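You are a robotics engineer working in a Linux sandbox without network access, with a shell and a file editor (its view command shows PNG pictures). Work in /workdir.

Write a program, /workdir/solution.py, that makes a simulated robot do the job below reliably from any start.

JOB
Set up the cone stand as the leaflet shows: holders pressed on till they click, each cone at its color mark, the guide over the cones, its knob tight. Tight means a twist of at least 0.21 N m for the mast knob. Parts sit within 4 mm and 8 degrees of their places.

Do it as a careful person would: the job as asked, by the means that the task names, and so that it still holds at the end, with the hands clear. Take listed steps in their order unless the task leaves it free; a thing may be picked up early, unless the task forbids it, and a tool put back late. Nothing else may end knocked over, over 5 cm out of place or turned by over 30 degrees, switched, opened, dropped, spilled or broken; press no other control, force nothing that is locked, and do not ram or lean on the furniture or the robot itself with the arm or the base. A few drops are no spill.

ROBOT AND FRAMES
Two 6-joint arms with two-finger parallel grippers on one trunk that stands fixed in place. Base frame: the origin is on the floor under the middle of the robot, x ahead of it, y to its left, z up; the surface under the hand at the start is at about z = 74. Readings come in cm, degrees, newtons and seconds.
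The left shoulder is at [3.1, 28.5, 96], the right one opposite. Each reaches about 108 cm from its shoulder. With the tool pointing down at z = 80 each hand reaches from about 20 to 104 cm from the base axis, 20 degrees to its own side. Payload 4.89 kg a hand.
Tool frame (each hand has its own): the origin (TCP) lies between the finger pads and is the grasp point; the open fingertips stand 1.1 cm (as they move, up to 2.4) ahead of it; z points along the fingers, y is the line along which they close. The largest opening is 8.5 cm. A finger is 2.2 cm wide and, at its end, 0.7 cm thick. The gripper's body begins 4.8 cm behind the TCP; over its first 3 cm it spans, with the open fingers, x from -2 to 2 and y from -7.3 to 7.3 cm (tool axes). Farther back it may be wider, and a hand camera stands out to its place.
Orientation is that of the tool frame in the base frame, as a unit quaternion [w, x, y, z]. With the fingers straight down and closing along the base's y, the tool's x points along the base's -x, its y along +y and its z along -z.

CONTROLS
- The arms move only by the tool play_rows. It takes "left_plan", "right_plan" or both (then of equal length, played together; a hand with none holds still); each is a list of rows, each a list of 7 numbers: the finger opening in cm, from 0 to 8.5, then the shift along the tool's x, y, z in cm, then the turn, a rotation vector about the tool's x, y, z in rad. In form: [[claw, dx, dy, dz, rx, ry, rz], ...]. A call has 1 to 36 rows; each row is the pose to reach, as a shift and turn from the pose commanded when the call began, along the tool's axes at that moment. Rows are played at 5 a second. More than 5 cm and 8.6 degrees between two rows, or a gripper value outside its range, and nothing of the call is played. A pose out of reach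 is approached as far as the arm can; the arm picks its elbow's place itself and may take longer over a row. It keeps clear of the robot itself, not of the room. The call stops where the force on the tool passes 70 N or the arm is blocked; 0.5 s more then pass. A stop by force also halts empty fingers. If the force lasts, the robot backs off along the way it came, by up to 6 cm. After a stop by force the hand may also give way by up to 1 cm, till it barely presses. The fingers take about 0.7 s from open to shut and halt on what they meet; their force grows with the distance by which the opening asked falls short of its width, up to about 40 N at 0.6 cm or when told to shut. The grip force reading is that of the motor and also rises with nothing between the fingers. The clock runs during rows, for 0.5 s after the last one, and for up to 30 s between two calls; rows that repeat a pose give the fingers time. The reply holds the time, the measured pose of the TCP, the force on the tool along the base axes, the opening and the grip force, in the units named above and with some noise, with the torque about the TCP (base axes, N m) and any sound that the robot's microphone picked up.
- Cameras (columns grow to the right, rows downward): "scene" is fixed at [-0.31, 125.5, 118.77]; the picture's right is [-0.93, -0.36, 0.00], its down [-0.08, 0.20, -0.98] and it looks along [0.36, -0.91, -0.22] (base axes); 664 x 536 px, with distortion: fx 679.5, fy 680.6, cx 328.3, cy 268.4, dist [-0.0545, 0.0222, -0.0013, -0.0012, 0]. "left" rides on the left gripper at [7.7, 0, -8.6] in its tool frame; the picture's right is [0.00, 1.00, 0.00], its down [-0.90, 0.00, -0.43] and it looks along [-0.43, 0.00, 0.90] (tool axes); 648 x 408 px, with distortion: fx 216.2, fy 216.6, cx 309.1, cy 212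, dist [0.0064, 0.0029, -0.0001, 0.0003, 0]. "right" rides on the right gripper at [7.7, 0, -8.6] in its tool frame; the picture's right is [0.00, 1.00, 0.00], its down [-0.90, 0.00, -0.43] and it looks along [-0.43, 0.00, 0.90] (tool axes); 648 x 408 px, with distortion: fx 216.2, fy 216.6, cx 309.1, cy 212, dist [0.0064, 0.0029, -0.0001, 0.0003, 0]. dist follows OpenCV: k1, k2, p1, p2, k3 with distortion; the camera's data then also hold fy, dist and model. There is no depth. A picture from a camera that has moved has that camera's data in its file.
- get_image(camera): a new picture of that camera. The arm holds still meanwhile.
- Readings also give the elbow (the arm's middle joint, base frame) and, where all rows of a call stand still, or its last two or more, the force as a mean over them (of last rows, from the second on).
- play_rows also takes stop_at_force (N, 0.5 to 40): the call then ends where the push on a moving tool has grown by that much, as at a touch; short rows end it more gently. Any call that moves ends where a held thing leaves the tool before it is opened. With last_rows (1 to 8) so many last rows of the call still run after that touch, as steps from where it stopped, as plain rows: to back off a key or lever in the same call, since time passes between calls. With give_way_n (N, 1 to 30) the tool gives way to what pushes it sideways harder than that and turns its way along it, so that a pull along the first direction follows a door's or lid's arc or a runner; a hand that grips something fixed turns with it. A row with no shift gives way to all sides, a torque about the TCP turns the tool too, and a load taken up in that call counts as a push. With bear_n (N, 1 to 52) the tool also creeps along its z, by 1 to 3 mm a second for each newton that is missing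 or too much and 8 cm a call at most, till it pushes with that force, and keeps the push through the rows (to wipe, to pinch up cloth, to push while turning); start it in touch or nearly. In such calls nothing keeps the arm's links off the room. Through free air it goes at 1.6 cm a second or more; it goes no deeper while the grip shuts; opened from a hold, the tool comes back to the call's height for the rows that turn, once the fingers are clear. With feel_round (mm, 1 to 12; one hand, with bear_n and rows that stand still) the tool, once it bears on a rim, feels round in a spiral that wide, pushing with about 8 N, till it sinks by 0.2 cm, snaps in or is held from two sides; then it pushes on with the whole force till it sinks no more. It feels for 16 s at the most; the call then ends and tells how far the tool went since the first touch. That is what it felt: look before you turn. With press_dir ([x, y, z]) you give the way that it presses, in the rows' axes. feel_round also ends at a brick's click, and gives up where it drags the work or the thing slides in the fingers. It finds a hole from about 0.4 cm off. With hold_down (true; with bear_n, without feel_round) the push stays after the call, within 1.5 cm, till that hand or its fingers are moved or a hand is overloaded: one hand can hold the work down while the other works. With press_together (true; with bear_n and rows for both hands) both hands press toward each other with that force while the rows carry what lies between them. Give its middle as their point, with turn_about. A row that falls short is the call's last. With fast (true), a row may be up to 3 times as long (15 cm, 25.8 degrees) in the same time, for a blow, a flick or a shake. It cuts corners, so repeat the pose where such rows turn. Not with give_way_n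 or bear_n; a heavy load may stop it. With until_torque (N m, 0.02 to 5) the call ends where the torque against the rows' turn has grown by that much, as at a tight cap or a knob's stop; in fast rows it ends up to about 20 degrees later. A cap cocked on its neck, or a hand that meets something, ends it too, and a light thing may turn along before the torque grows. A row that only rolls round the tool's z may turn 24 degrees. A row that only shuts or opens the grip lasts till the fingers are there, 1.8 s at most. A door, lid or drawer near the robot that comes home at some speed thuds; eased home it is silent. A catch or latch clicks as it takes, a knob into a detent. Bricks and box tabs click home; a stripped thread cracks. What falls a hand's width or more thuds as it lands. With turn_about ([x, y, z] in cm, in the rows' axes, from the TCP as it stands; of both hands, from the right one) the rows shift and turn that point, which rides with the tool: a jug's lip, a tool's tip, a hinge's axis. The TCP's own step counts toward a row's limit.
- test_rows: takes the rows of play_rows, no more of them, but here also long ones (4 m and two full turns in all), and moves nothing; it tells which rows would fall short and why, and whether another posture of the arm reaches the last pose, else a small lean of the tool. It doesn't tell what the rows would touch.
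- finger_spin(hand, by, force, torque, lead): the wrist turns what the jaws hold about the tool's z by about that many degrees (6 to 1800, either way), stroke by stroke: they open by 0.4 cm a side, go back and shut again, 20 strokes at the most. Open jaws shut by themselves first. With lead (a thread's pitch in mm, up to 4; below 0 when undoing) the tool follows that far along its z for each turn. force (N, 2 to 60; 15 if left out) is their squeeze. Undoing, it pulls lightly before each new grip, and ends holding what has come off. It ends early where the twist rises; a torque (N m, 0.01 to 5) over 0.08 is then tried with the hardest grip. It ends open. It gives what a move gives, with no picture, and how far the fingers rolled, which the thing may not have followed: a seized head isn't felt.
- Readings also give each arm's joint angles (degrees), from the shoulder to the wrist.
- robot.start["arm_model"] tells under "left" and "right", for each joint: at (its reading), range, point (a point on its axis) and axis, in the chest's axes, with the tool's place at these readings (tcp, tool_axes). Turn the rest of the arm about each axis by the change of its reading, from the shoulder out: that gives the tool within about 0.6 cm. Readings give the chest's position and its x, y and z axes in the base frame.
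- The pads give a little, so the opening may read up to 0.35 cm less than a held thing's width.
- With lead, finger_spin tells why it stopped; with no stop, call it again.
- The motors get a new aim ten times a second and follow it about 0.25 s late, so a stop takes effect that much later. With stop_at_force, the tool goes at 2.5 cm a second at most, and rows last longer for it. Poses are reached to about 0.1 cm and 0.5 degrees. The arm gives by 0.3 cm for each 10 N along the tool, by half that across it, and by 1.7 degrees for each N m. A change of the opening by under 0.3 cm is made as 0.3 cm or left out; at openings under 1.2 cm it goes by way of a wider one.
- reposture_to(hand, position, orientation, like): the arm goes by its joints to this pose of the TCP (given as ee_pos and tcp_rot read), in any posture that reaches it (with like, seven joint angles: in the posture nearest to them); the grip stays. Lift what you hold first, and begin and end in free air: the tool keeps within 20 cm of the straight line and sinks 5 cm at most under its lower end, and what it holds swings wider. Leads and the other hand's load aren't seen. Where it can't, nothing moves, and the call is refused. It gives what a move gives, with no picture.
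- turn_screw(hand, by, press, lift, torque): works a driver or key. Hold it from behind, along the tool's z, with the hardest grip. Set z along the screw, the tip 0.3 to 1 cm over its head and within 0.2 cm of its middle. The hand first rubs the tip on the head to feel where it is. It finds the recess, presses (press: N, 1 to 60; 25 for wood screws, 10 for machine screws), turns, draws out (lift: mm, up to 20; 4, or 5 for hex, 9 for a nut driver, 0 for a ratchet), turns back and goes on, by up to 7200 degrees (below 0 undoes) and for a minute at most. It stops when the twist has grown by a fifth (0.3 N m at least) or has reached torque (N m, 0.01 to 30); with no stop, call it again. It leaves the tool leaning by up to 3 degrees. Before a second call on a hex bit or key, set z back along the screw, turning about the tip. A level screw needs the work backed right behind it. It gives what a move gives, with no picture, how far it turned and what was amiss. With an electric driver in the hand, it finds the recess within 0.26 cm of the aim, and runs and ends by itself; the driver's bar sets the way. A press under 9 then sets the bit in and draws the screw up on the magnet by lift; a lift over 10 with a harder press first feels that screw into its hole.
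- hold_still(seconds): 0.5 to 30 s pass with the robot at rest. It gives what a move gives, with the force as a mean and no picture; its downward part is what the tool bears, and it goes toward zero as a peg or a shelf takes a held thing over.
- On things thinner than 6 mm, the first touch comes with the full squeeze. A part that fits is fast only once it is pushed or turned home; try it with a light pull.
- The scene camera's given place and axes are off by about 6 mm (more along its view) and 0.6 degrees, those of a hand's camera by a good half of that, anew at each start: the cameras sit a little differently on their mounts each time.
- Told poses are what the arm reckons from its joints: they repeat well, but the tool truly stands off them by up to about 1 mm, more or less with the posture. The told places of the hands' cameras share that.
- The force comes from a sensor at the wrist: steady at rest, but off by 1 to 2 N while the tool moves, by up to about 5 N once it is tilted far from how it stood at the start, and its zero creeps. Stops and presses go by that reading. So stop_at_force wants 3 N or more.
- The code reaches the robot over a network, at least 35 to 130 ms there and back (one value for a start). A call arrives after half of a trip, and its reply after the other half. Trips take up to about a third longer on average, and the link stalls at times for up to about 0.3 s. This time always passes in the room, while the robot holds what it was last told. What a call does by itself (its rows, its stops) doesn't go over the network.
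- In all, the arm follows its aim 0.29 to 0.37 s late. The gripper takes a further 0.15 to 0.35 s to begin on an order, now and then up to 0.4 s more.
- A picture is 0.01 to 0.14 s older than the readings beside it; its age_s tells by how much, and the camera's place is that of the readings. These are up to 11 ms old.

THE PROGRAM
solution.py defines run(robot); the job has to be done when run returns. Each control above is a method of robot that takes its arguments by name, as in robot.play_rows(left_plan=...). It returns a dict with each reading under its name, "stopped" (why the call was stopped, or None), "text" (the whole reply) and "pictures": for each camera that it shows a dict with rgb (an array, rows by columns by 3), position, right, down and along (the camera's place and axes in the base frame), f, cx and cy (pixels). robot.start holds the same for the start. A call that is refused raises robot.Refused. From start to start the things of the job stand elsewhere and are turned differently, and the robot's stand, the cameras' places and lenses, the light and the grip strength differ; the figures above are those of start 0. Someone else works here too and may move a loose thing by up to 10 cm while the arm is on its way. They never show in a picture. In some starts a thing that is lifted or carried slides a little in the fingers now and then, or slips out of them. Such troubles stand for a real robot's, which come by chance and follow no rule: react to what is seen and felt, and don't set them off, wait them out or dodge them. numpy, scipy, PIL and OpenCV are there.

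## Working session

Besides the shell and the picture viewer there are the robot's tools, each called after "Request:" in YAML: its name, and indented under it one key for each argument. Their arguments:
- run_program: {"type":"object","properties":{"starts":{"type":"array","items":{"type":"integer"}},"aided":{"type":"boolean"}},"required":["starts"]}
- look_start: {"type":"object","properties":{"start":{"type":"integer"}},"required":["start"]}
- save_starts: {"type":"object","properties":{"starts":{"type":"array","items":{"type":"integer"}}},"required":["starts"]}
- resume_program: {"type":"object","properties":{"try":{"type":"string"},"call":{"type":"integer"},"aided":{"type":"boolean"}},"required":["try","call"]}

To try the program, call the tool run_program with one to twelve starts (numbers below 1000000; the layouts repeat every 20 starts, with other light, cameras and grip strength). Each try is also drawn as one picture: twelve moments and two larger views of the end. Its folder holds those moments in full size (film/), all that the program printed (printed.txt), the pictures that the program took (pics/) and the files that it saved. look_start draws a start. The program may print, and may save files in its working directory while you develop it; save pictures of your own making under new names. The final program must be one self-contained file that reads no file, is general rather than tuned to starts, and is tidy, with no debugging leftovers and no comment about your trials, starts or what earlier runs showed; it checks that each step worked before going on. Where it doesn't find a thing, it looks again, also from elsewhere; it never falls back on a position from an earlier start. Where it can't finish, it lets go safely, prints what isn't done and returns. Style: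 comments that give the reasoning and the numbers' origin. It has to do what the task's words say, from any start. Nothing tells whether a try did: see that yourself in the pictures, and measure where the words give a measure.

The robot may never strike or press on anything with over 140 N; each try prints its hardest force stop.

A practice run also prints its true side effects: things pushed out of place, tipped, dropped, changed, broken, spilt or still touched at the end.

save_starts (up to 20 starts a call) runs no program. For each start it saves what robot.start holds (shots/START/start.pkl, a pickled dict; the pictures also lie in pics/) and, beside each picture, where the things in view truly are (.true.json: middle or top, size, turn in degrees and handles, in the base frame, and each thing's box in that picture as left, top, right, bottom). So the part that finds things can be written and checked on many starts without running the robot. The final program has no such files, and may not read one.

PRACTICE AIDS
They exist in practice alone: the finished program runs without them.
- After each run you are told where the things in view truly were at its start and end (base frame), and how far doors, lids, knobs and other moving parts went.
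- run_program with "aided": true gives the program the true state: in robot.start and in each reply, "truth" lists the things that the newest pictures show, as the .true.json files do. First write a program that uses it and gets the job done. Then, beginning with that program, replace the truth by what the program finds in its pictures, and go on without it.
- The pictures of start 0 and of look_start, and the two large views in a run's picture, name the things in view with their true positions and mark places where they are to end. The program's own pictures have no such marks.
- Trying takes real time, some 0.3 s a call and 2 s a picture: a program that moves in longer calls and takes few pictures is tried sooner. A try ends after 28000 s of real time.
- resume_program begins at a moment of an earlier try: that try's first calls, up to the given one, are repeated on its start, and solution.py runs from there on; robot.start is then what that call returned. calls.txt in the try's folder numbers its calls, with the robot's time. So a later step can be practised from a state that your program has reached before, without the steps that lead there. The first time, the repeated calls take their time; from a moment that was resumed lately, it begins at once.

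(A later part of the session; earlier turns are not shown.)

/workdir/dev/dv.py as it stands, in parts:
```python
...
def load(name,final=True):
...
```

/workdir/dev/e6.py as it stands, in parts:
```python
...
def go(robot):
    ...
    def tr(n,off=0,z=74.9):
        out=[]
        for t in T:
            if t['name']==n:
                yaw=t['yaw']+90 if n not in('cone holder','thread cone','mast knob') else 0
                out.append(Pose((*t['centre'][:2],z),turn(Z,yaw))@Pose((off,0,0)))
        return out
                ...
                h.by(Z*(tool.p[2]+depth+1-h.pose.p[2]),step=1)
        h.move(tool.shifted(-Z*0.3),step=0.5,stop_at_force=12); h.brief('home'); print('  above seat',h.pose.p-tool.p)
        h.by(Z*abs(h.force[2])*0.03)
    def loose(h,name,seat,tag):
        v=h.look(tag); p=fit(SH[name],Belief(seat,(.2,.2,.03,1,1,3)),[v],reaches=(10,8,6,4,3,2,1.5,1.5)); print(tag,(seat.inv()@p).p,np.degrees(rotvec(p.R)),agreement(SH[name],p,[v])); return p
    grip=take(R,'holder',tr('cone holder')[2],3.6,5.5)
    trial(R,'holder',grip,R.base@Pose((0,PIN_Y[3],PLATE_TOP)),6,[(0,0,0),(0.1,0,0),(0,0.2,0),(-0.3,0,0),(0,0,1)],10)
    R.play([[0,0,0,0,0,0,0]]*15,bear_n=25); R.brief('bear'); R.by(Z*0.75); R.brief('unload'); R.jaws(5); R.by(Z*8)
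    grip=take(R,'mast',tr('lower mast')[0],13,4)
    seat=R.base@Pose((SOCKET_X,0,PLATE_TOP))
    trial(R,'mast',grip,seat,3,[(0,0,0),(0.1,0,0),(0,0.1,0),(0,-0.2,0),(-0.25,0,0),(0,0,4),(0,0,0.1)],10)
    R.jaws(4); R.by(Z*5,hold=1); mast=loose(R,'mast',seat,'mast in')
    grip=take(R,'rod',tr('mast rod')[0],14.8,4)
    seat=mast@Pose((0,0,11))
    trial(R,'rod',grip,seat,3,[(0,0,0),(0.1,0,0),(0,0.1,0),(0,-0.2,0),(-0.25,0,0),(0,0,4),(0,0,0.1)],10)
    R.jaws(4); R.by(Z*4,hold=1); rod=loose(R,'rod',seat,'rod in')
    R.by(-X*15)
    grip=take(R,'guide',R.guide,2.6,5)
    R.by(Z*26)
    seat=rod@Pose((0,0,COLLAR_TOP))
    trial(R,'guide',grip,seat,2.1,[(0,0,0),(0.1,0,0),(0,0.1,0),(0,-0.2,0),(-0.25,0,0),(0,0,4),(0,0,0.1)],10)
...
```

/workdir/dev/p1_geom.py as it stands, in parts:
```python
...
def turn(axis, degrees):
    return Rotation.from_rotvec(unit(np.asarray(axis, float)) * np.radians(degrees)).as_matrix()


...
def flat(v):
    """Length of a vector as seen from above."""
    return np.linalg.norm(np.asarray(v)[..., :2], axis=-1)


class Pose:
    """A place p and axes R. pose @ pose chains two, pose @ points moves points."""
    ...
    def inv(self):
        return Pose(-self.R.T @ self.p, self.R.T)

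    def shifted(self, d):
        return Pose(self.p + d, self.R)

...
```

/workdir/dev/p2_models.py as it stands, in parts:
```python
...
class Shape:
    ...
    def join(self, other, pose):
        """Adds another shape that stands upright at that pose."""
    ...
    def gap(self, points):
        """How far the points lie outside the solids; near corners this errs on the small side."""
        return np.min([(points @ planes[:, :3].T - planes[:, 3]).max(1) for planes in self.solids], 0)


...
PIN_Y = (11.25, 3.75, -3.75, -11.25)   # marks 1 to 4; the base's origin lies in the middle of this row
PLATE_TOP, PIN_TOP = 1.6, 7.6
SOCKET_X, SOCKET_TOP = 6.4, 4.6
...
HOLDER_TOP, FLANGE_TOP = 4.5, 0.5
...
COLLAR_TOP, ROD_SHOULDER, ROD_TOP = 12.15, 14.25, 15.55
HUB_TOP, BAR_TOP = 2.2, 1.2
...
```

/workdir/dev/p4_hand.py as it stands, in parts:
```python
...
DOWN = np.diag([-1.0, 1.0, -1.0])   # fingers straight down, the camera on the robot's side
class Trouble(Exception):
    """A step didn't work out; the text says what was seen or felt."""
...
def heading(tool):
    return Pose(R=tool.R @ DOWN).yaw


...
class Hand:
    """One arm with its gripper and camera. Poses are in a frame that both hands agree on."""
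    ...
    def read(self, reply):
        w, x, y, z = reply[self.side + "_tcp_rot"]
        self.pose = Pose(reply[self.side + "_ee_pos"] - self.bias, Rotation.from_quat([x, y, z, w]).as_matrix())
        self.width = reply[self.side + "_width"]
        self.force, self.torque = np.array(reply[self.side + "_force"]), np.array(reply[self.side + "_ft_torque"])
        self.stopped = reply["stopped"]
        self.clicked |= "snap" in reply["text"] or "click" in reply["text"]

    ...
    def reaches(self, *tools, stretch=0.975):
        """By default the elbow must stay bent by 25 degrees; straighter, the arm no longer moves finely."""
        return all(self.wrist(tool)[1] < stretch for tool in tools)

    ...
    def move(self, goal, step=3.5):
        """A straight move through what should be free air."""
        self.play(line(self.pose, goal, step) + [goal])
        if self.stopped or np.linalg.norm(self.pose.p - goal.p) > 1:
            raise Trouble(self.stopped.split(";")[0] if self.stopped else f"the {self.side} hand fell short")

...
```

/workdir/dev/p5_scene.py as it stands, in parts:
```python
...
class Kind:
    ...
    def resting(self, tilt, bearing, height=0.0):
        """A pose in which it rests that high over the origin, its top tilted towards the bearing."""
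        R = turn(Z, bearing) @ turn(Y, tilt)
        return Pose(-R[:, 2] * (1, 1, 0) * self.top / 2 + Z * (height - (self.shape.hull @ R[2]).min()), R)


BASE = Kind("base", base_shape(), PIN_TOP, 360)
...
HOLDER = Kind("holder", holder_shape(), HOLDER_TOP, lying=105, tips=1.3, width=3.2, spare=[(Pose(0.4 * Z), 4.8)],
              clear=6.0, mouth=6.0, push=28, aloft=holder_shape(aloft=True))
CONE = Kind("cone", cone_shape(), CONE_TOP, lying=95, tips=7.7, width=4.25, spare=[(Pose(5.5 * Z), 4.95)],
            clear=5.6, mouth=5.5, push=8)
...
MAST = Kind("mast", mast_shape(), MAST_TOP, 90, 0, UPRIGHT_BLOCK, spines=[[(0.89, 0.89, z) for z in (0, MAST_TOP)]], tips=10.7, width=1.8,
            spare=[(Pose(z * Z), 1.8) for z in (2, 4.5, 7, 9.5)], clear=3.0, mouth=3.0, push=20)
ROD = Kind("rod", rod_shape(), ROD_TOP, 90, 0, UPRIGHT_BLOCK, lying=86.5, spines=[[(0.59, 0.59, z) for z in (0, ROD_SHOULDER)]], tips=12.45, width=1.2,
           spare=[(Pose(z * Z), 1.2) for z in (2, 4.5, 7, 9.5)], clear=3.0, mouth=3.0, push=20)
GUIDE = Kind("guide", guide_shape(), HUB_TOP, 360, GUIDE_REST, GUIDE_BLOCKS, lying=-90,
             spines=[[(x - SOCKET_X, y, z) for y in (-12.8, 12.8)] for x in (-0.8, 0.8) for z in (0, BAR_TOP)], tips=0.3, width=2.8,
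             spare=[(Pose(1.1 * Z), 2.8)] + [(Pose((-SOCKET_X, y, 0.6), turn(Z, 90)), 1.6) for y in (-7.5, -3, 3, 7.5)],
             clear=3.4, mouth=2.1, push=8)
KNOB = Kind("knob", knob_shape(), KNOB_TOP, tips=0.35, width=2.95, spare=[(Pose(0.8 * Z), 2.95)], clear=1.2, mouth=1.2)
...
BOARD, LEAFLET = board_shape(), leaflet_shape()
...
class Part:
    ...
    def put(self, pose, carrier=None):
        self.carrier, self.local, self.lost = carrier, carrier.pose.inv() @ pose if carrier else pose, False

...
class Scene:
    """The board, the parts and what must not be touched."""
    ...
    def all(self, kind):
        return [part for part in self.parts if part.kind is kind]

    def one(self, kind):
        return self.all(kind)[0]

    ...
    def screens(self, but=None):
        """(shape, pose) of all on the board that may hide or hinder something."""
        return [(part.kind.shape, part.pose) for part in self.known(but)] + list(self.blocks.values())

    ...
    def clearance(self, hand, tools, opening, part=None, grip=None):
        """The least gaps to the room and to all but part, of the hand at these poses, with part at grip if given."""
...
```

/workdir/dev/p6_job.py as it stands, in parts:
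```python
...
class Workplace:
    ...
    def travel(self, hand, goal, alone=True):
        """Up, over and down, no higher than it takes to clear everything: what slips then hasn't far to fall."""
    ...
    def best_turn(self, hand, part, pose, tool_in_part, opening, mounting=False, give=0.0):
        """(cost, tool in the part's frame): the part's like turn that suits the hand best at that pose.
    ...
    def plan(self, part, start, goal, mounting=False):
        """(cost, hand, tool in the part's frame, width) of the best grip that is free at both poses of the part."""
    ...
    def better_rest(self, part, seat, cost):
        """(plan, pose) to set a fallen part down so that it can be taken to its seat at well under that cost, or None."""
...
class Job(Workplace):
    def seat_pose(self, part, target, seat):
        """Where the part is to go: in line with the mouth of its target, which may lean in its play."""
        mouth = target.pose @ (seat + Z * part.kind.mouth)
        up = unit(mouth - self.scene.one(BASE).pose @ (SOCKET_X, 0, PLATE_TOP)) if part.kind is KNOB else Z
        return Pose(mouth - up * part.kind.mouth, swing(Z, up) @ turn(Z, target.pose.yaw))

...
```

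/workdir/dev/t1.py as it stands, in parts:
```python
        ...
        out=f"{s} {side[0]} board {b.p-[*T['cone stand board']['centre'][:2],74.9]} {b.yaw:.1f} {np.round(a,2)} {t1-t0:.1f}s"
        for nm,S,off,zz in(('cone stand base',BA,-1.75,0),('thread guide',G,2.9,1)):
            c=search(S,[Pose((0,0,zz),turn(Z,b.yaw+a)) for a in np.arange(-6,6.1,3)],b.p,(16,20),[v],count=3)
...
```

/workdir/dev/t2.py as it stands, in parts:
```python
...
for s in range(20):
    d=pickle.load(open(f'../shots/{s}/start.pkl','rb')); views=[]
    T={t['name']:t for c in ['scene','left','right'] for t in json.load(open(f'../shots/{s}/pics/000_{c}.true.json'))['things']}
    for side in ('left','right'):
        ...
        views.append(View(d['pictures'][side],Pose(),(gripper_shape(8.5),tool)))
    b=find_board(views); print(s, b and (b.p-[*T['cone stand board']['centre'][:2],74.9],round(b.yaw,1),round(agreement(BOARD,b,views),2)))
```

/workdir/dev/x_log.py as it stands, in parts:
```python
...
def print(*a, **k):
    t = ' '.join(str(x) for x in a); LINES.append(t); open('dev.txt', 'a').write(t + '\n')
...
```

```bash
cd /workdir/dev; cat > t5.py <<'E'
# offline planning over all layouts; "fall" puts each part down at random first
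exec(open('dv.py').read())
import io,contextlib
class FakeRobot:
    def __init__(s,d): s.start=d
def truth(s):
    th={}
    for c in ['scene','left','right']:
        for t in json.load(open(f'../shots/{s}/pics/000_{c}.true.json'))['things']: th[(t['name'],tuple(t['centre']))]=t
    return list(th.values())
def fake_move(self,goal,step=3.5): self.pose=goal; self.width=self.opening if self.opening else self.width; PATH.append(goal)
Hand.move=fake_move; Hand.look=lambda self:None
NM={'cone stand base':BASE,'thread guide':GUIDE,'thread cone':CONE,'lower mast':MAST,'mast rod':ROD,'cone holder':HOLDER,'mast knob':KNOB}
FALL='fall' in sys.argv; rng=np.random.default_rng(int(os.environ.get('SEED',0)))
for s in [int(a) for a in sys.argv[1:] if a.isdigit()] or range(20):
    d=pickle.load(open(f'../shots/{s}/start.pkl','rb')); T=truth(s); job=Job(FakeRobot(d)); PATH=[]
    b=[t for t in T if t['name']=='cone stand board'][0]; sc=job.scene=Scene(Pose((*b['centre'][:2],74.9)))
    sc.room[-1]=LEAFLET,sc.board@Pose((21.5,0,-0.9),turn(Y,27))
    for t in T:
        k=NM.get(t['name'])
        if k:
            p=[p for p in sc.all(k) if p.lost][0]
            p.put(Pose((*t['centre'][:2],74.9+k.rest),turn(Z,t['yaw']+90 if k.period else 0))@Pose(({BASE:-1.75,GUIDE:2.9}.get(k,0),0,0)))
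            if k.blocks: sc.blocks[k]=k.blocks,p.pose
    if sc.one(KNOB).lost: sc.one(KNOB).put(sc.board@Pose((-8,-20,0)))
    base=sc.one(BASE); out=[]; t0=time.time()
    def pick(part,hand,tool,width):
        kind=part.kind; planned=part.pose@tool; hand.opening=width+2
        job.travel(hand,planned.shifted(-max(kind.top-kind.tips+1.5,4)*planned.up)); hand.move(planned); hand.opening=0; hand.width=width; part.put(part.pose,hand)
        return f"{hand.side[0].upper()}{180-planned.tilt:.0f}/{heading(planned):.0f}"
    def release(part,hand):
        hand.opening=hand.width=hand.width+1.3; hand.move(hand.pose.shifted(-max(part.kind.top-part.kind.tips+2,4)*hand.pose.up))
    def mount(part,target,seat):
        seat=np.array(seat,float); kind=part.kind; sp=job.seat_pose(part,target,seat); txt=kind.name[0]+':'; t1=time.time()
        fall=FALL and (kind not in (HOLDER,CONE) or rng.random()<.3)
        while fall:
            c=part.middle+rng.random()*(sp.p-part.middle)+rng.normal(0,6,3); c[2]=74.9; q=sc.board.inv()@c
            if q[0]<-14: continue
            pose=kind.resting(rng.choice([0,180]) if kind in (GUIDE,KNOB) else kind.lying,rng.random()*360,0 if q[0]<19 else -.9).shifted(c)
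            if gap(pose@kind.shape.hull,sc.screens(part)+sc.room[2:]).min()>0.1: part.put(pose); txt+=f'({q[0]:.0f},{q[1]:.0f},{np.degrees(np.arctan2(*pose.R[1::-1,2 if pose.tilt%180>1 else 0])):.0f},t{pose.tilt:.0f})'; break
        try:
            for _ in range(4):
                cost,*plan=job.plan(part,part.pose,sp,True)
                detour=(part.pose.tilt>40 and kind not in (MAST,ROD) or cost>9) and job.better_rest(part,sp,cost)
                if not detour: break
                (_,hand,*grip),pose=detour; txt+=pick(part,hand,*grip)
                _,g=job.best_turn(hand,part,pose.shifted(.25*Z),part.local.inv(),hand.width+1.3)
                job.travel(hand,(pose@g).shifted(3.5*Z)); hand.move(pose@g); txt+=f'>{180-hand.pose.tilt:.0f}/{heading(hand.pose):.0f}(t{pose.tilt:.0f}) '; part.put(pose); release(part,hand)
            if cost==np.inf: raise Trouble('no grip')
            hand=plan[0]; txt+=pick(part,*plan)
            _,g=job.best_turn(hand,part,sp,part.local.inv(),hand.width+1.3,True); goal=sp@g; n=0
            for side in (-4,4,0) if target.kind in (MAST,ROD,GUIDE) else (0,):
                tool=goal.shifted(Z*(kind.clear+1.5)+side*goal.R[:,1])
                if not side or hand.reaches(tool,stretch=0.99) and min(sc.clearance(hand,[tool],hand.width,part,part.local))>1: job.travel(hand,tool); n+=1
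            txt+=f'>{180-goal.tilt:.0f}/{heading(goal):.0f}'+(f'v{n}' if target.kind in (MAST,ROD,GUIDE) and n<3 else '')+(f' c{cost:.1f} {time.time()-t1:.0f}s' if fall else '')
            hand.move(goal); part.put(sp,target); release(part,hand)
        except Trouble as t:
            txt+=f' FAIL {t}'; part.put(sp,target)
            for h in job.hands: h.pose=Pose((42,45*h.outward,108),DOWN)
        if fall or 'FAIL' in txt or not FALL and kind not in (HOLDER,CONE): out.append(txt)
    H=[]
    for y,h in zip(PIN_Y,sorted(sc.all(HOLDER),key=lambda p:flat(p.middle-base.middle))): mount(h,base,(0,y,PLATE_TOP)); H.append(h)
    for c,h in zip(sc.all(CONE),H): mount(c,h,(0,0,FLANGE_TOP))
    m,r,g,k=[sc.one(k) for k in (MAST,ROD,GUIDE,KNOB)]
    mount(m,base,(SOCKET_X,0,PLATE_TOP)); mount(r,m,(0,0,11)); mount(g,r,(0,0,COLLAR_TOP)); mount(k,g,(0,0,HUB_TOP))
    print(s,sc.board.p[:2],' | '.join(out),f'{time.time()-t0:.0f}s',flush=True)
E
export OMP_NUM_THREADS=1; (timeout 550 python3 t5.py > /tmp/o1 2>&1 &  timeout 550 python3 t5.py fall > /tmp/o2 2>&1; wait); cat /tmp/o1 /tmp/o2
```

```text
0 [56.   6.6] m:R0/0>0/0 | r:R0/0>0/0 | g:L0/0>0/0 | k:R0/0>0/0 8s
1 [56.3  1.9] m:R0/0>0/0 | r:R0/0>0/0 | g:L0/0>0/0 | k:R0/0>0/0 5s
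2 [66.4 12.9] m:L0/1>0/1 | r:R20/1>20/1v2 | g:L0/1>0/1 | k:L0/0>0/1 5s
3 [61.3 -2.5] m:R0/0>0/0 | r:R0/0>0/0 | g:R0/0>0/0 | k:R0/0>0/0 5s
4 [51.2 10.2] m:R0/0>0/0 | r:R0/0>0/0 | g:L0/0>0/0 | k:L0/0>0/0 4s
5 [56.2 12.8] m:R0/-1>0/-1 | r:R0/-1>0/-1v2 | g:L0/-1>0/-1 | k:L0/0>0/-1 4s
6 [71.5 -4. ] m:R0/0>0/0 | r:R10/0>10/0 | g:R10/0>10/0 | k:R10/0>10/45 5s
7 [72.  11.3] m:R20/0>20/0 | r:R30/0>30/0v2 | g:L10/0>10/0 | k:L10/0>10/0 6s
8 [56.8  3.7] m:R0/-1>0/-1 | r:R0/-1>0/-1 | g:L0/-1>0/-1 | k:R0/0>0/-1 5s
9 [65.9 -1.5] m:R0/-1>0/-1 | r:R0/-1>0/-1 | g:R0/-1>0/-1v2 | k:R0/0>0/-1v2 4s
10 [71.1 -0.1] m:R0/0>0/0 | r:R20/0>20/0 | g:R20/0>20/0 | k:R10/0>10/30 5s
11 [66.4  5.3] m:R0/0>0/0 | r:R10/0>10/0 | g:L0/0>0/0 | k:L0/0>0/0 5s
12 [56.5 11. ] m:R0/0>0/0 | r:R0/0>0/0 | g:L0/0>0/0 | k:L0/0>0/0 4s
13 [66.2  9.6] m:R10/0>10/0 | r:R20/0>20/0 | g:L0/0>0/0 | k:L0/0>0/0 4s
14 [56.3 -6.5] m:R0/0>0/0 | r:R0/0>0/0 | g:R0/0>0/0 | k:R0/0>0/0 4s
15 [71.5  6. ] m:R10/0>10/0 | r:R20/0>20/0v2 | g:L10/0>10/0 | k:L10/15>10/0 5s
16 [71.5  6. ] m:R10/0>10/3 | r:R20/0>20/3 | g:L10/0>10/3 | k:L10/0>10/3 5s
17 [61.8 11. ] m:R0/0>0/0 | r:R10/0>10/0v2 | g:L0/0>0/0 | k:L0/0>0/0 5s
18 [71.5 11. ] m:R20/0>20/0 | r:R30/0>30/0 | g:L10/0>10/0 | k:L10/0>10/0 5s
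19 [71.1 -0.4] m:R0/0>0/0 | r:R10/0>10/0v2 | g:R20/0>20/0 | k:R10/0>10/30 5s
0 [56.   6.6] h:(-8,-35,-142,t105)R35/38>70/-75(t0) R0/0>0/0 c0.1 2s | c:(8,21,175,t95)L45/-5>50/45(t0) L0/0>0/30 c0.1 2s | m:(7,-19,33,t90)R0/33>0/-90(t90) R50/90>40/-90 c4.3 4s | r:(16,-21,-96,t86)R26/-96>60/-0 c5.3 0s | g:(-9,-9,176,t180)L45/-4>45/-45(t90) L60/-45>30/-0(t0) L0/0>0/0 c0.3 4s | k:(16,-5,23,t0)L10/8>10/-0 c1.7 2s 17s
1 [56.3  1.9] m:(2,-24,-56,t90)R0/124>0/-0(t90) R50/-0>40/-90 c3.8 4s | r:(3,-23,-89,t86)R36/-89>50/0 c3.2 0s | g:(-6,-10,37,t180) FAIL no grip | k:(-6,-5,166,t180) FAIL no grip 8s
2 [66.4 12.9] h:(1,-40,-152,t105)R35/28>70/-75(t0) R0/0>0/1 c0.3 1s | c:(-13,14,150,t95)L45/-30>50/-0(t0) L0/0>0/-29 c0.1 1s | c:(-5,26,-55,t95)L29/-53>70/0(t0) L0/0>0/-29 c0.2 1s | c:(-6,27,49,t95)L45/49>50/0(t0) L0/0>0/-29 c0.3 1s | m:(19,-26,-147,t90) FAIL no grip | r:(17,-31,134,t86)R42/134>45/1 c4.9 0s | g:(-13,-3,34,t0)L0/34>0/1 c0.7 0s | k:(-7,-22,-21,t180) FAIL no grip 11s
3 [61.3 -2.5] h:(4,-21,7,t105)R15/11>5/-135(t105) R45/45>60/-75(t0) R0/0>0/0 c0.2 7s | h:(-13,-27,22,t105)R38/-157>70/105(t0) R0/0>0/0 c0.0 2s | h:(-7,-41,-92,t105)R55/-92>50/0(t0) R0/0>0/0 c0.0 1s | c:(7,55,-60,t95)L38/-57>60/-30(t0) R0/0>0/0 c0.2 3s | m:(16,-8,55,t90)R0/-125>0/-0(t90) R50/-0>40/-90 c3.8 5s | r:(7,-37,97,t86)R26/97>60/0 c4.6 1s | g:(-6,-6,54,t0)R0/54>0/0 c0.8 0s | k:(-8,-13,-134,t0)R0/1>0/-0 c0.7 1s 21s
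4 [51.2 10.2] h:(-1,17,-146,t105) FAIL no grip | h:(-12,-31,-81,t105)R38/99>70/-105(t0) R0/0>0/0 c0.0 1s | m:(15,-12,62,t90)R0/-118>0/-0(t90) R50/-0>40/-90 c3.8 4s | r:(19,10,86,t86)L3/86>3/-45(t86) L16/-45>70/-0 c3.1 4s | g:(14,-11,-180,t0)R30/0>30/180 c3.2 2s | k:(-2,-12,31,t0)L10/1>10/-0 c1.1 1s 26s
5 [56.2 12.8] h:(-10,5,65,t105) FAIL no grip | h:(-4,-25,107,t105)R55/107>50/0(t0) R0/0>0/-1 c0.0 1s | c:(-13,28,-53,t95)L35/-53>60/-0(t0) L0/0>0/29 c0.1 1s | m:(8,-27,-154,t90)R20/26>70/-91 c4.5 1s | r:(-2,-21,-156,t86)R36/24>50/-91 c3.4 0s | g:(-13,-0,-8,t180)L30/-8>60/135(t90) L50/-45>40/-0(t0) L0/0>0/-1 c0.2 3s | k:(-6,-15,-50,t0)L0/-5>0/-1 c0.7 1s 30s
6 [71.5 -4. ] h:(0,-37,169,t105)R45/-11>60/-60(t0) R0/0>0/0 c0.0 1s | c:(10,35,-131,t95)L25/49>70/90(t0) L0/0>0/0 c0.2 1s | c:(-13,24,-40,t95)L25/-40>70/0(t0) L0/0>0/30 c0.5 1s | m:(13,-13,49,t90)R0/-131>0/-0(t90) L50/-0>40/90 c4.1 4s | r:(6,-25,-21,t86)R26/-21>60/-0 c4.7 0s | g:(-3,-7,9,t180) FAIL no grip | k:(-5,-25,-43,t180) FAIL no grip 10s
7 [72.  11.3] h:(-1,-27,-138,t105)R45/42>60/-75(t0) L0/0>0/0 c0.6 1s | h:(10,-41,1,t105)R5/1>5/90(t105) R55/90>50/0(t0) R0/0>0/0 c0.4 4s | c:(-12,20,-120,t95)L57/-114>40/-0(t0) L0/0>0/30 c0.3 1s | m:(16,-15,-79,t90)R50/101 FAIL no free way for the right hand | r:(16,-20,77,t86)R13/77>13/0(t86) R16/0>70/0 c3.3 2s | g:(-10,11,4,t180) FAIL no grip | k:(-5,-5,30,t0)L10/-60>10/-0 c1.4 1s 15s
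8 [56.8  3.7] h:(3,-35,176,t105)R45/-4>60/-45(t0) R0/0>0/-1 c0.0 1s | c:(0,22,-179,t95)L45/1>50/45(t0) L0/0>0/29 c0.1 2s | m:(14,-21,-89,t90)R0/91>0/45(t90) R50/45>40/-91 c4.1 7s | r:(-3,-28,54,t86)R16/54>70/-1 c3.2 0s | g:(-12,4,62,t180) FAIL no grip | k:(2,-29,123,t180) FAIL no grip 17s
9 [65.9 -1.5] h:(-0,-29,110,t105)R55/110>50/-15(t0) R0/0>0/-1 c0.1 1s | c:(6,30,-129,t95)L38/54>60/-90(t0) L0/0>0/-1 c0.0 2s | m:(3,-26,101,t90)R0/101>0/-135(t90) R50/45>40/-91 c4.1 4s | r:(19,0,106,t86)L36/106>50/-1 c3.7 1s | g:(-7,5,44,t0)R0/44>0/-1v2 c1.9 0s | k:(-3,-21,42,t0)R0/-3>0/-1v2 c0.9 1s 12s
10 [71.1 -0.1] h:(0,-31,12,t105)R5/12>5/-90(t105) R55/-90>50/0(t0) R0/0>0/0 c0.2 5s | h:(18,-35,-21,t105)R21/-23>15/-90(t105) R55/-90>50/0(t0) R0/0>0/0 c0.1 5s | c:(-8,15,-75,t95)L35/-75>60/-0(t0) L0/0>0/30 c0.4 2s | c:(-3,17,95,t95)L35/95>60/15(t0) L0/0>0/30 c0.5 2s | m:(16,-6,65,t90) FAIL no grip | r:(20,-25,128,t86)R26/128>60/-0 c5.1 0s | g:(-9,6,-59,t180) FAIL no grip | k:(-2,-21,-101,t180) FAIL no grip 23s
11 [66.4  5.3] h:(-12,-29,-56,t105)R5/-56>5/90(t105) R55/90>50/0(t0) R0/0>0/0 c0.1 6s | h:(6,-22,-57,t105)R0/-57>0/-45(t105) R55/-45>50/0(t0) R0/0>0/0 c0.0 6s | m:(19,-19,-49,t90)L15/131>15/-0(t90) L50/-0>40/90 c3.8 5s | r:(13,-18,-14,t86)R6/-14>6/-90(t86) L36/-90>50/0 c3.2 3s | g:(-2,-6,18,t180) FAIL no grip | k:(-3,-15,-141,t180) FAIL no grip 25s
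12 [56.5 11. ] h:(5,-21,147,t105)R45/-33>60/-90(t0) L0/0>0/0 c0.2 2s | h:(1,-28,-37,t105)R5/-37>5/-90(t105) R55/-90>50/0(t0) R0/0>0/0 c0.2 8s | c:(4,25,-116,t95)L25/-116>70/-0(t0) L0/0>0/30 c0.1 3s | m:(13,-13,78,t90)R0/-102>0/-0(t90) R50/-0>40/-90 c3.8 5s | r:(13,-10,-108,t86)R36/-108>50/-0 c4.2 1s | g:(-8,-8,-34,t180) FAIL no grip | k:(-11,-22,118,t0)L0/-2>0/-0 c0.7 1s 22s
13 [66.2  9.6] c:(-8,20,-144,t95)L47/41>50/-90(t0) L0/0>0/30 c0.1 1s | c:(0,21,-46,t95)L16/-44>5/90(t95) L45/90>50/0(t0) L0/0>0/30 c0.2 7s | c:(-5,18,-42,t95)L5/-42>5/0(t95) L35/0>60/0(t0) L0/0>0/30 c0.4 6s | m:(18,-16,-109,t90)R0/71>0/-0(t90) R50/-0>40/-90 c4.0 7s | r:(6,-30,95,t86)R3/95>3/-0(t86) R16/0>70/0 c2.9 3s | g:(-3,8,-58,t0)L0/32>0/90 c2.3 2s | k:(-5,-8,41,t0)L0/-4>0/-0 c0.8 1s 28s
14 [56.3 -6.5] h:(-3,14,29,t105)L0/-151>0/-0(t105) L45/-0>60/-120(t0) L0/0>0/0 c0.0 9s | c:(15,12,81,t95)R29/79>70/0(t0) R0/0>0/30 c0.1 2s | m:(-3,-25,-11,t90)R0/-11>0/-135(t90) R50/45>40/-90 c4.1 3s | r:(-6,-10,74,t86)R16/74>70/-0 c3.9 1s | g:(3,19,-129,t180) FAIL no grip | k:(-4,-6,33,t0)R0/33>0/-0 c0.8 1s 19s
15 [71.5  6. ] h:(-6,-26,101,t105)R55/101>50/0(t0) R0/0>0/0 c0.3 1s | c:(-2,16,51,t95)L47/46>50/0(t0) L0/0>0/30 c0.6 2s | m:(19,-5,74,t90)R15/74>15/45(t90) L20/45>70/-90 c4.4 3s | r:(14,-15,-145,t86)R26/-145>60/-0 c5.0 0s | g:(-9,16,-29,t0)L10/-29>10/-0 c1.1 0s | k:(19,-4,-130,t0)R20/80 FAIL no free way for the right hand 13s
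16 [71.5  6. ] h:(1,-35,176,t105)R0/-4>0/-90(t105) R55/90>50/-30(t0) L0/0>0/3 c0.7 7s | h:(1,-28,56,t105)R5/56>5/-90(t105) R55/-90>50/0(t0) R0/0>0/3 c0.3 7s | c:(18,-9,110,t95)L29/112>70/-0(t0) L0/0>0/-27 c0.4 3s | m:(13,4,114,t90) FAIL no grip | r:(15,-24,-85,t86)R3/-85>3/0(t86) R16/0>70/3 c3.0 2s | g:(-7,-5,-40,t0)L10/-40>10/3 c1.9 0s | k:(-8,-7,-171,t180) FAIL no grip 27s
17 [61.8 11. ] h:(-5,-12,-81,t105)R45/99>60/-75(t0) L0/0>0/0 c0.0 2s | h:(0,-47,106,t105)R55/106>50/-0(t0) R0/0>0/0 c0.1 1s | c:(6,39,132,t95)L45/-48>50/60(t0) L0/0>0/0 c0.0 1s | c:(11,44,-119,t95)L25/-119>70/30(t0) L0/0>0/30 c0.1 3s | m:(17,-22,92,t90)L20/-88>70/90 c5.1 1s | r:(13,-19,-11,t86)R3/-11>3/0(t86) R26/0>60/0 c2.8 1s | g:(-10,5,68,t180) FAIL no grip | k:(-9,-12,78,t180) FAIL no grip 12s
18 [71.5 11. ] h:(-8,-40,83,t105)R0/-97>0/-45(t105) R55/135>50/15(t0) L0/0>0/0 c0.6 10s | c:(9,25,120,t95)L45/120>50/0(t0) L0/0>0/30 c0.5 2s | m:(8,-19,-159,t90)L20/21>70/90 c4.8 1s | r:(1,-21,-62,t86)R26/-62>60/0 c3.4 0s | g:(-4,5,-15,t180) FAIL no grip | k:(14,-6,126,t180) FAIL no grip 15s
19 [71.1 -0.4] h:(1,-19,-69,t105) FAIL no grip | h:(-13,-32,82,t105)R55/82>50/0(t0) R0/0>0/0 c0.3 1s | h:(-4,-26,-31,t105)R5/-31>5/-45(t105) R55/-45>50/0(t0) R0/0>0/0 c0.2 6s | m:(15,-17,-91,t90)R0/-91>0/0(t90) L20/0>70/-90 c4.3 5s | r:(17,-3,-89,t86)R36/-89>50/0 c3.8 1s | g:(-11,-4,-38,t180) FAIL no grip | k:(-5,-18,132,t0)R10/-3>10/30 c1.5 1s 39s
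```

```bash
cd /workdir/dev; ls -la; wc -l p*.py x_log.py; cat p1_geom.py
```

```text
total 272
drwxr-xr-x  2 agent agent  4096 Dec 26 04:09 .
drwxr-xr-x 10 agent agent  4096 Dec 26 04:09 ..
-rwxr-xr-x  1 agent agent   216 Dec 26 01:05 build.sh
-rw-r--r--  1 agent agent   293 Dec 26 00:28 cal0.pkl
-rw-r--r--  1 agent agent  3857 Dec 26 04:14 dv.py
-rw-r--r--  1 agent agent   600 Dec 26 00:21 e1.py
-rw-r--r--  1 agent agent  1382 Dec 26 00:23 e2.py
-rw-r--r--  1 agent agent  1675 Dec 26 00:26 e3.py
-rw-r--r--  1 agent agent  5075 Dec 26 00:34 e4.py
-rw-r--r--  1 agent agent  1017 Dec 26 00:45 e5.py
-rw-r--r--  1 agent agent  6213 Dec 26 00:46 e6.py
-rw-r--r--  1 agent agent   238 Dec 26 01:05 e7.py
-rw-r--r--  1 agent agent   861 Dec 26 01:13 e8.py
-rw-r--r--  1 agent agent   385 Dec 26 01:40 k1.py
-rw-r--r--  1 agent agent  1437 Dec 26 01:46 k2.py
-rw-r--r--  1 agent agent   793 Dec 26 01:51 k3.py
-rw-r--r--  1 agent agent   330 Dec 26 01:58 k4.py
-rw-r--r--  1 agent agent   260 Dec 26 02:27 k5.py
-rw-r--r--  1 agent agent  2850 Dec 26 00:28 m0.py
-rw-r--r--  1 agent agent  1811 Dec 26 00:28 m1.py
-rw-r--r--  1 agent agent  2237 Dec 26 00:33 m2.py
-rw-r--r--  1 agent agent   482 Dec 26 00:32 m3.py
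-rw-r--r--  1 agent agent   769 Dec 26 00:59 m4.py
-rw-r--r--  1 agent agent  2443 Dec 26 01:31 m5.py
-rw-r--r--  1 agent agent  2168 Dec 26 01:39 m5lib.py
-rw-r--r--  1 agent agent   845 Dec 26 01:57 m6.py
-rw-r--r--  1 agent agent  1990 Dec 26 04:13 p1_geom.py
-rw-r--r--  1 agent agent 12235 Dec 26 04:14 p2_models.py
-rw-r--r--  1 agent agent 17344 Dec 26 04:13 p3_vision.py
-rw-r--r--  1 agent agent  6899 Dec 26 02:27 p4_hand.py
-rw-r--r--  1 agent agent 17923 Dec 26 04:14 p5_scene.py
-rw-r--r--  1 agent agent 32087 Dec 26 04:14 p6_job.py
-rw-r--r--  1 agent agent   663 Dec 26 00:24 pk.py
-rw-r--r--  1 agent agent   779 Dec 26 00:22 sheet.py
-rw-r--r--  1 agent agent   350 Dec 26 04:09 sub.py
-rw-r--r--  1 agent agent  1458 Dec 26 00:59 t1.py
-rw-r--r--  1 agent agent   648 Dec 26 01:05 t2.py
-rw-r--r--  1 agent agent  1033 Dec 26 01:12 t3.py
-rw-r--r--  1 agent agent   962 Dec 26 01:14 t4.py
-rw-r--r--  1 agent agent  4879 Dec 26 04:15 t5.py
-rw-r--r--  1 agent agent   677 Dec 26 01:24 t6.py
-rw-r--r--  1 agent agent   333 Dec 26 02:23 t7.py
-rw-r--r--  1 agent agent   407 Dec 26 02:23 t8.py
-rw-r--r--  1 agent agent  2247 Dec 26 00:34 x_hand.py
-rw-r--r--  1 agent agent  4646 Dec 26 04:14 x_log.py
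-rw-r--r--  1 agent agent  1935 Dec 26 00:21 xlib.py
   77 p1_geom.py
  274 p2_models.py
  310 p3_vision.py
  142 p4_hand.py
  295 p5_scene.py
  577 p6_job.py
   14 pk.py
   85 x_log.py
 1774 total
import itertools
from dataclasses import dataclass, replace
from functools import cached_property

import cv2
import numpy as np
from scipy.ndimage import gaussian_filter1d, maximum_filter
from scipy.spatial.transform import Rotation

# ---------------------------------------------------------------- geometry (cm, degrees)

X, Y, Z = np.eye(3)


def unit(v):
    return v / np.maximum(np.linalg.norm(v, axis=-1, keepdims=True), 1e-9)


def turn(axis, degrees):
    return Rotation.from_rotvec(unit(np.asarray(axis, float)) * np.radians(degrees)).as_matrix()


def rotvec(R):
    return Rotation.from_matrix(R).as_rotvec()


def swing(a, b):
    """The shortest turn that takes direction a to direction b."""
    return turn(np.cross(a, b), angle(a, b))


def angle(a, b):
    return np.degrees(np.arccos(np.clip(unit(a) @ unit(b), -1, 1)))


def wrap(degrees, period=360.0):
    return (degrees + period / 2) % period - period / 2


def flat(v):
    """Length of a vector as seen from above."""
    return np.linalg.norm(np.asarray(v)[..., :2], axis=-1)


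class Pose:
    """A place p and axes R. pose @ pose chains two, pose @ points moves points."""

    def __init__(self, p=(0, 0, 0), R=np.eye(3)):
        self.p, self.R = np.array(p, float), np.array(R, float)

    def __matmul__(self, other):
        if isinstance(other, Pose):
            return Pose(self.p + self.R @ other.p, self.R @ other.R)
        return np.asarray(other, float) @ self.R.T + self.p

    def inv(self):
        return Pose(-self.R.T @ self.p, self.R.T)

    def shifted(self, d):
        return Pose(self.p + d, self.R)

    def nudged(self, twist):
        return Pose(self.p + twist[:3], Rotation.from_rotvec(twist[3:]).as_matrix() @ self.R)

    @property
    def yaw(self):
        return np.degrees(np.arctan2(self.R[1, 0] - self.R[0, 1], self.R[0, 0] + self.R[1, 1]))

    @property
    def up(self):
        return self.R[:, 2]

    @property
    def tilt(self):
        return angle(self.up, Z)
```

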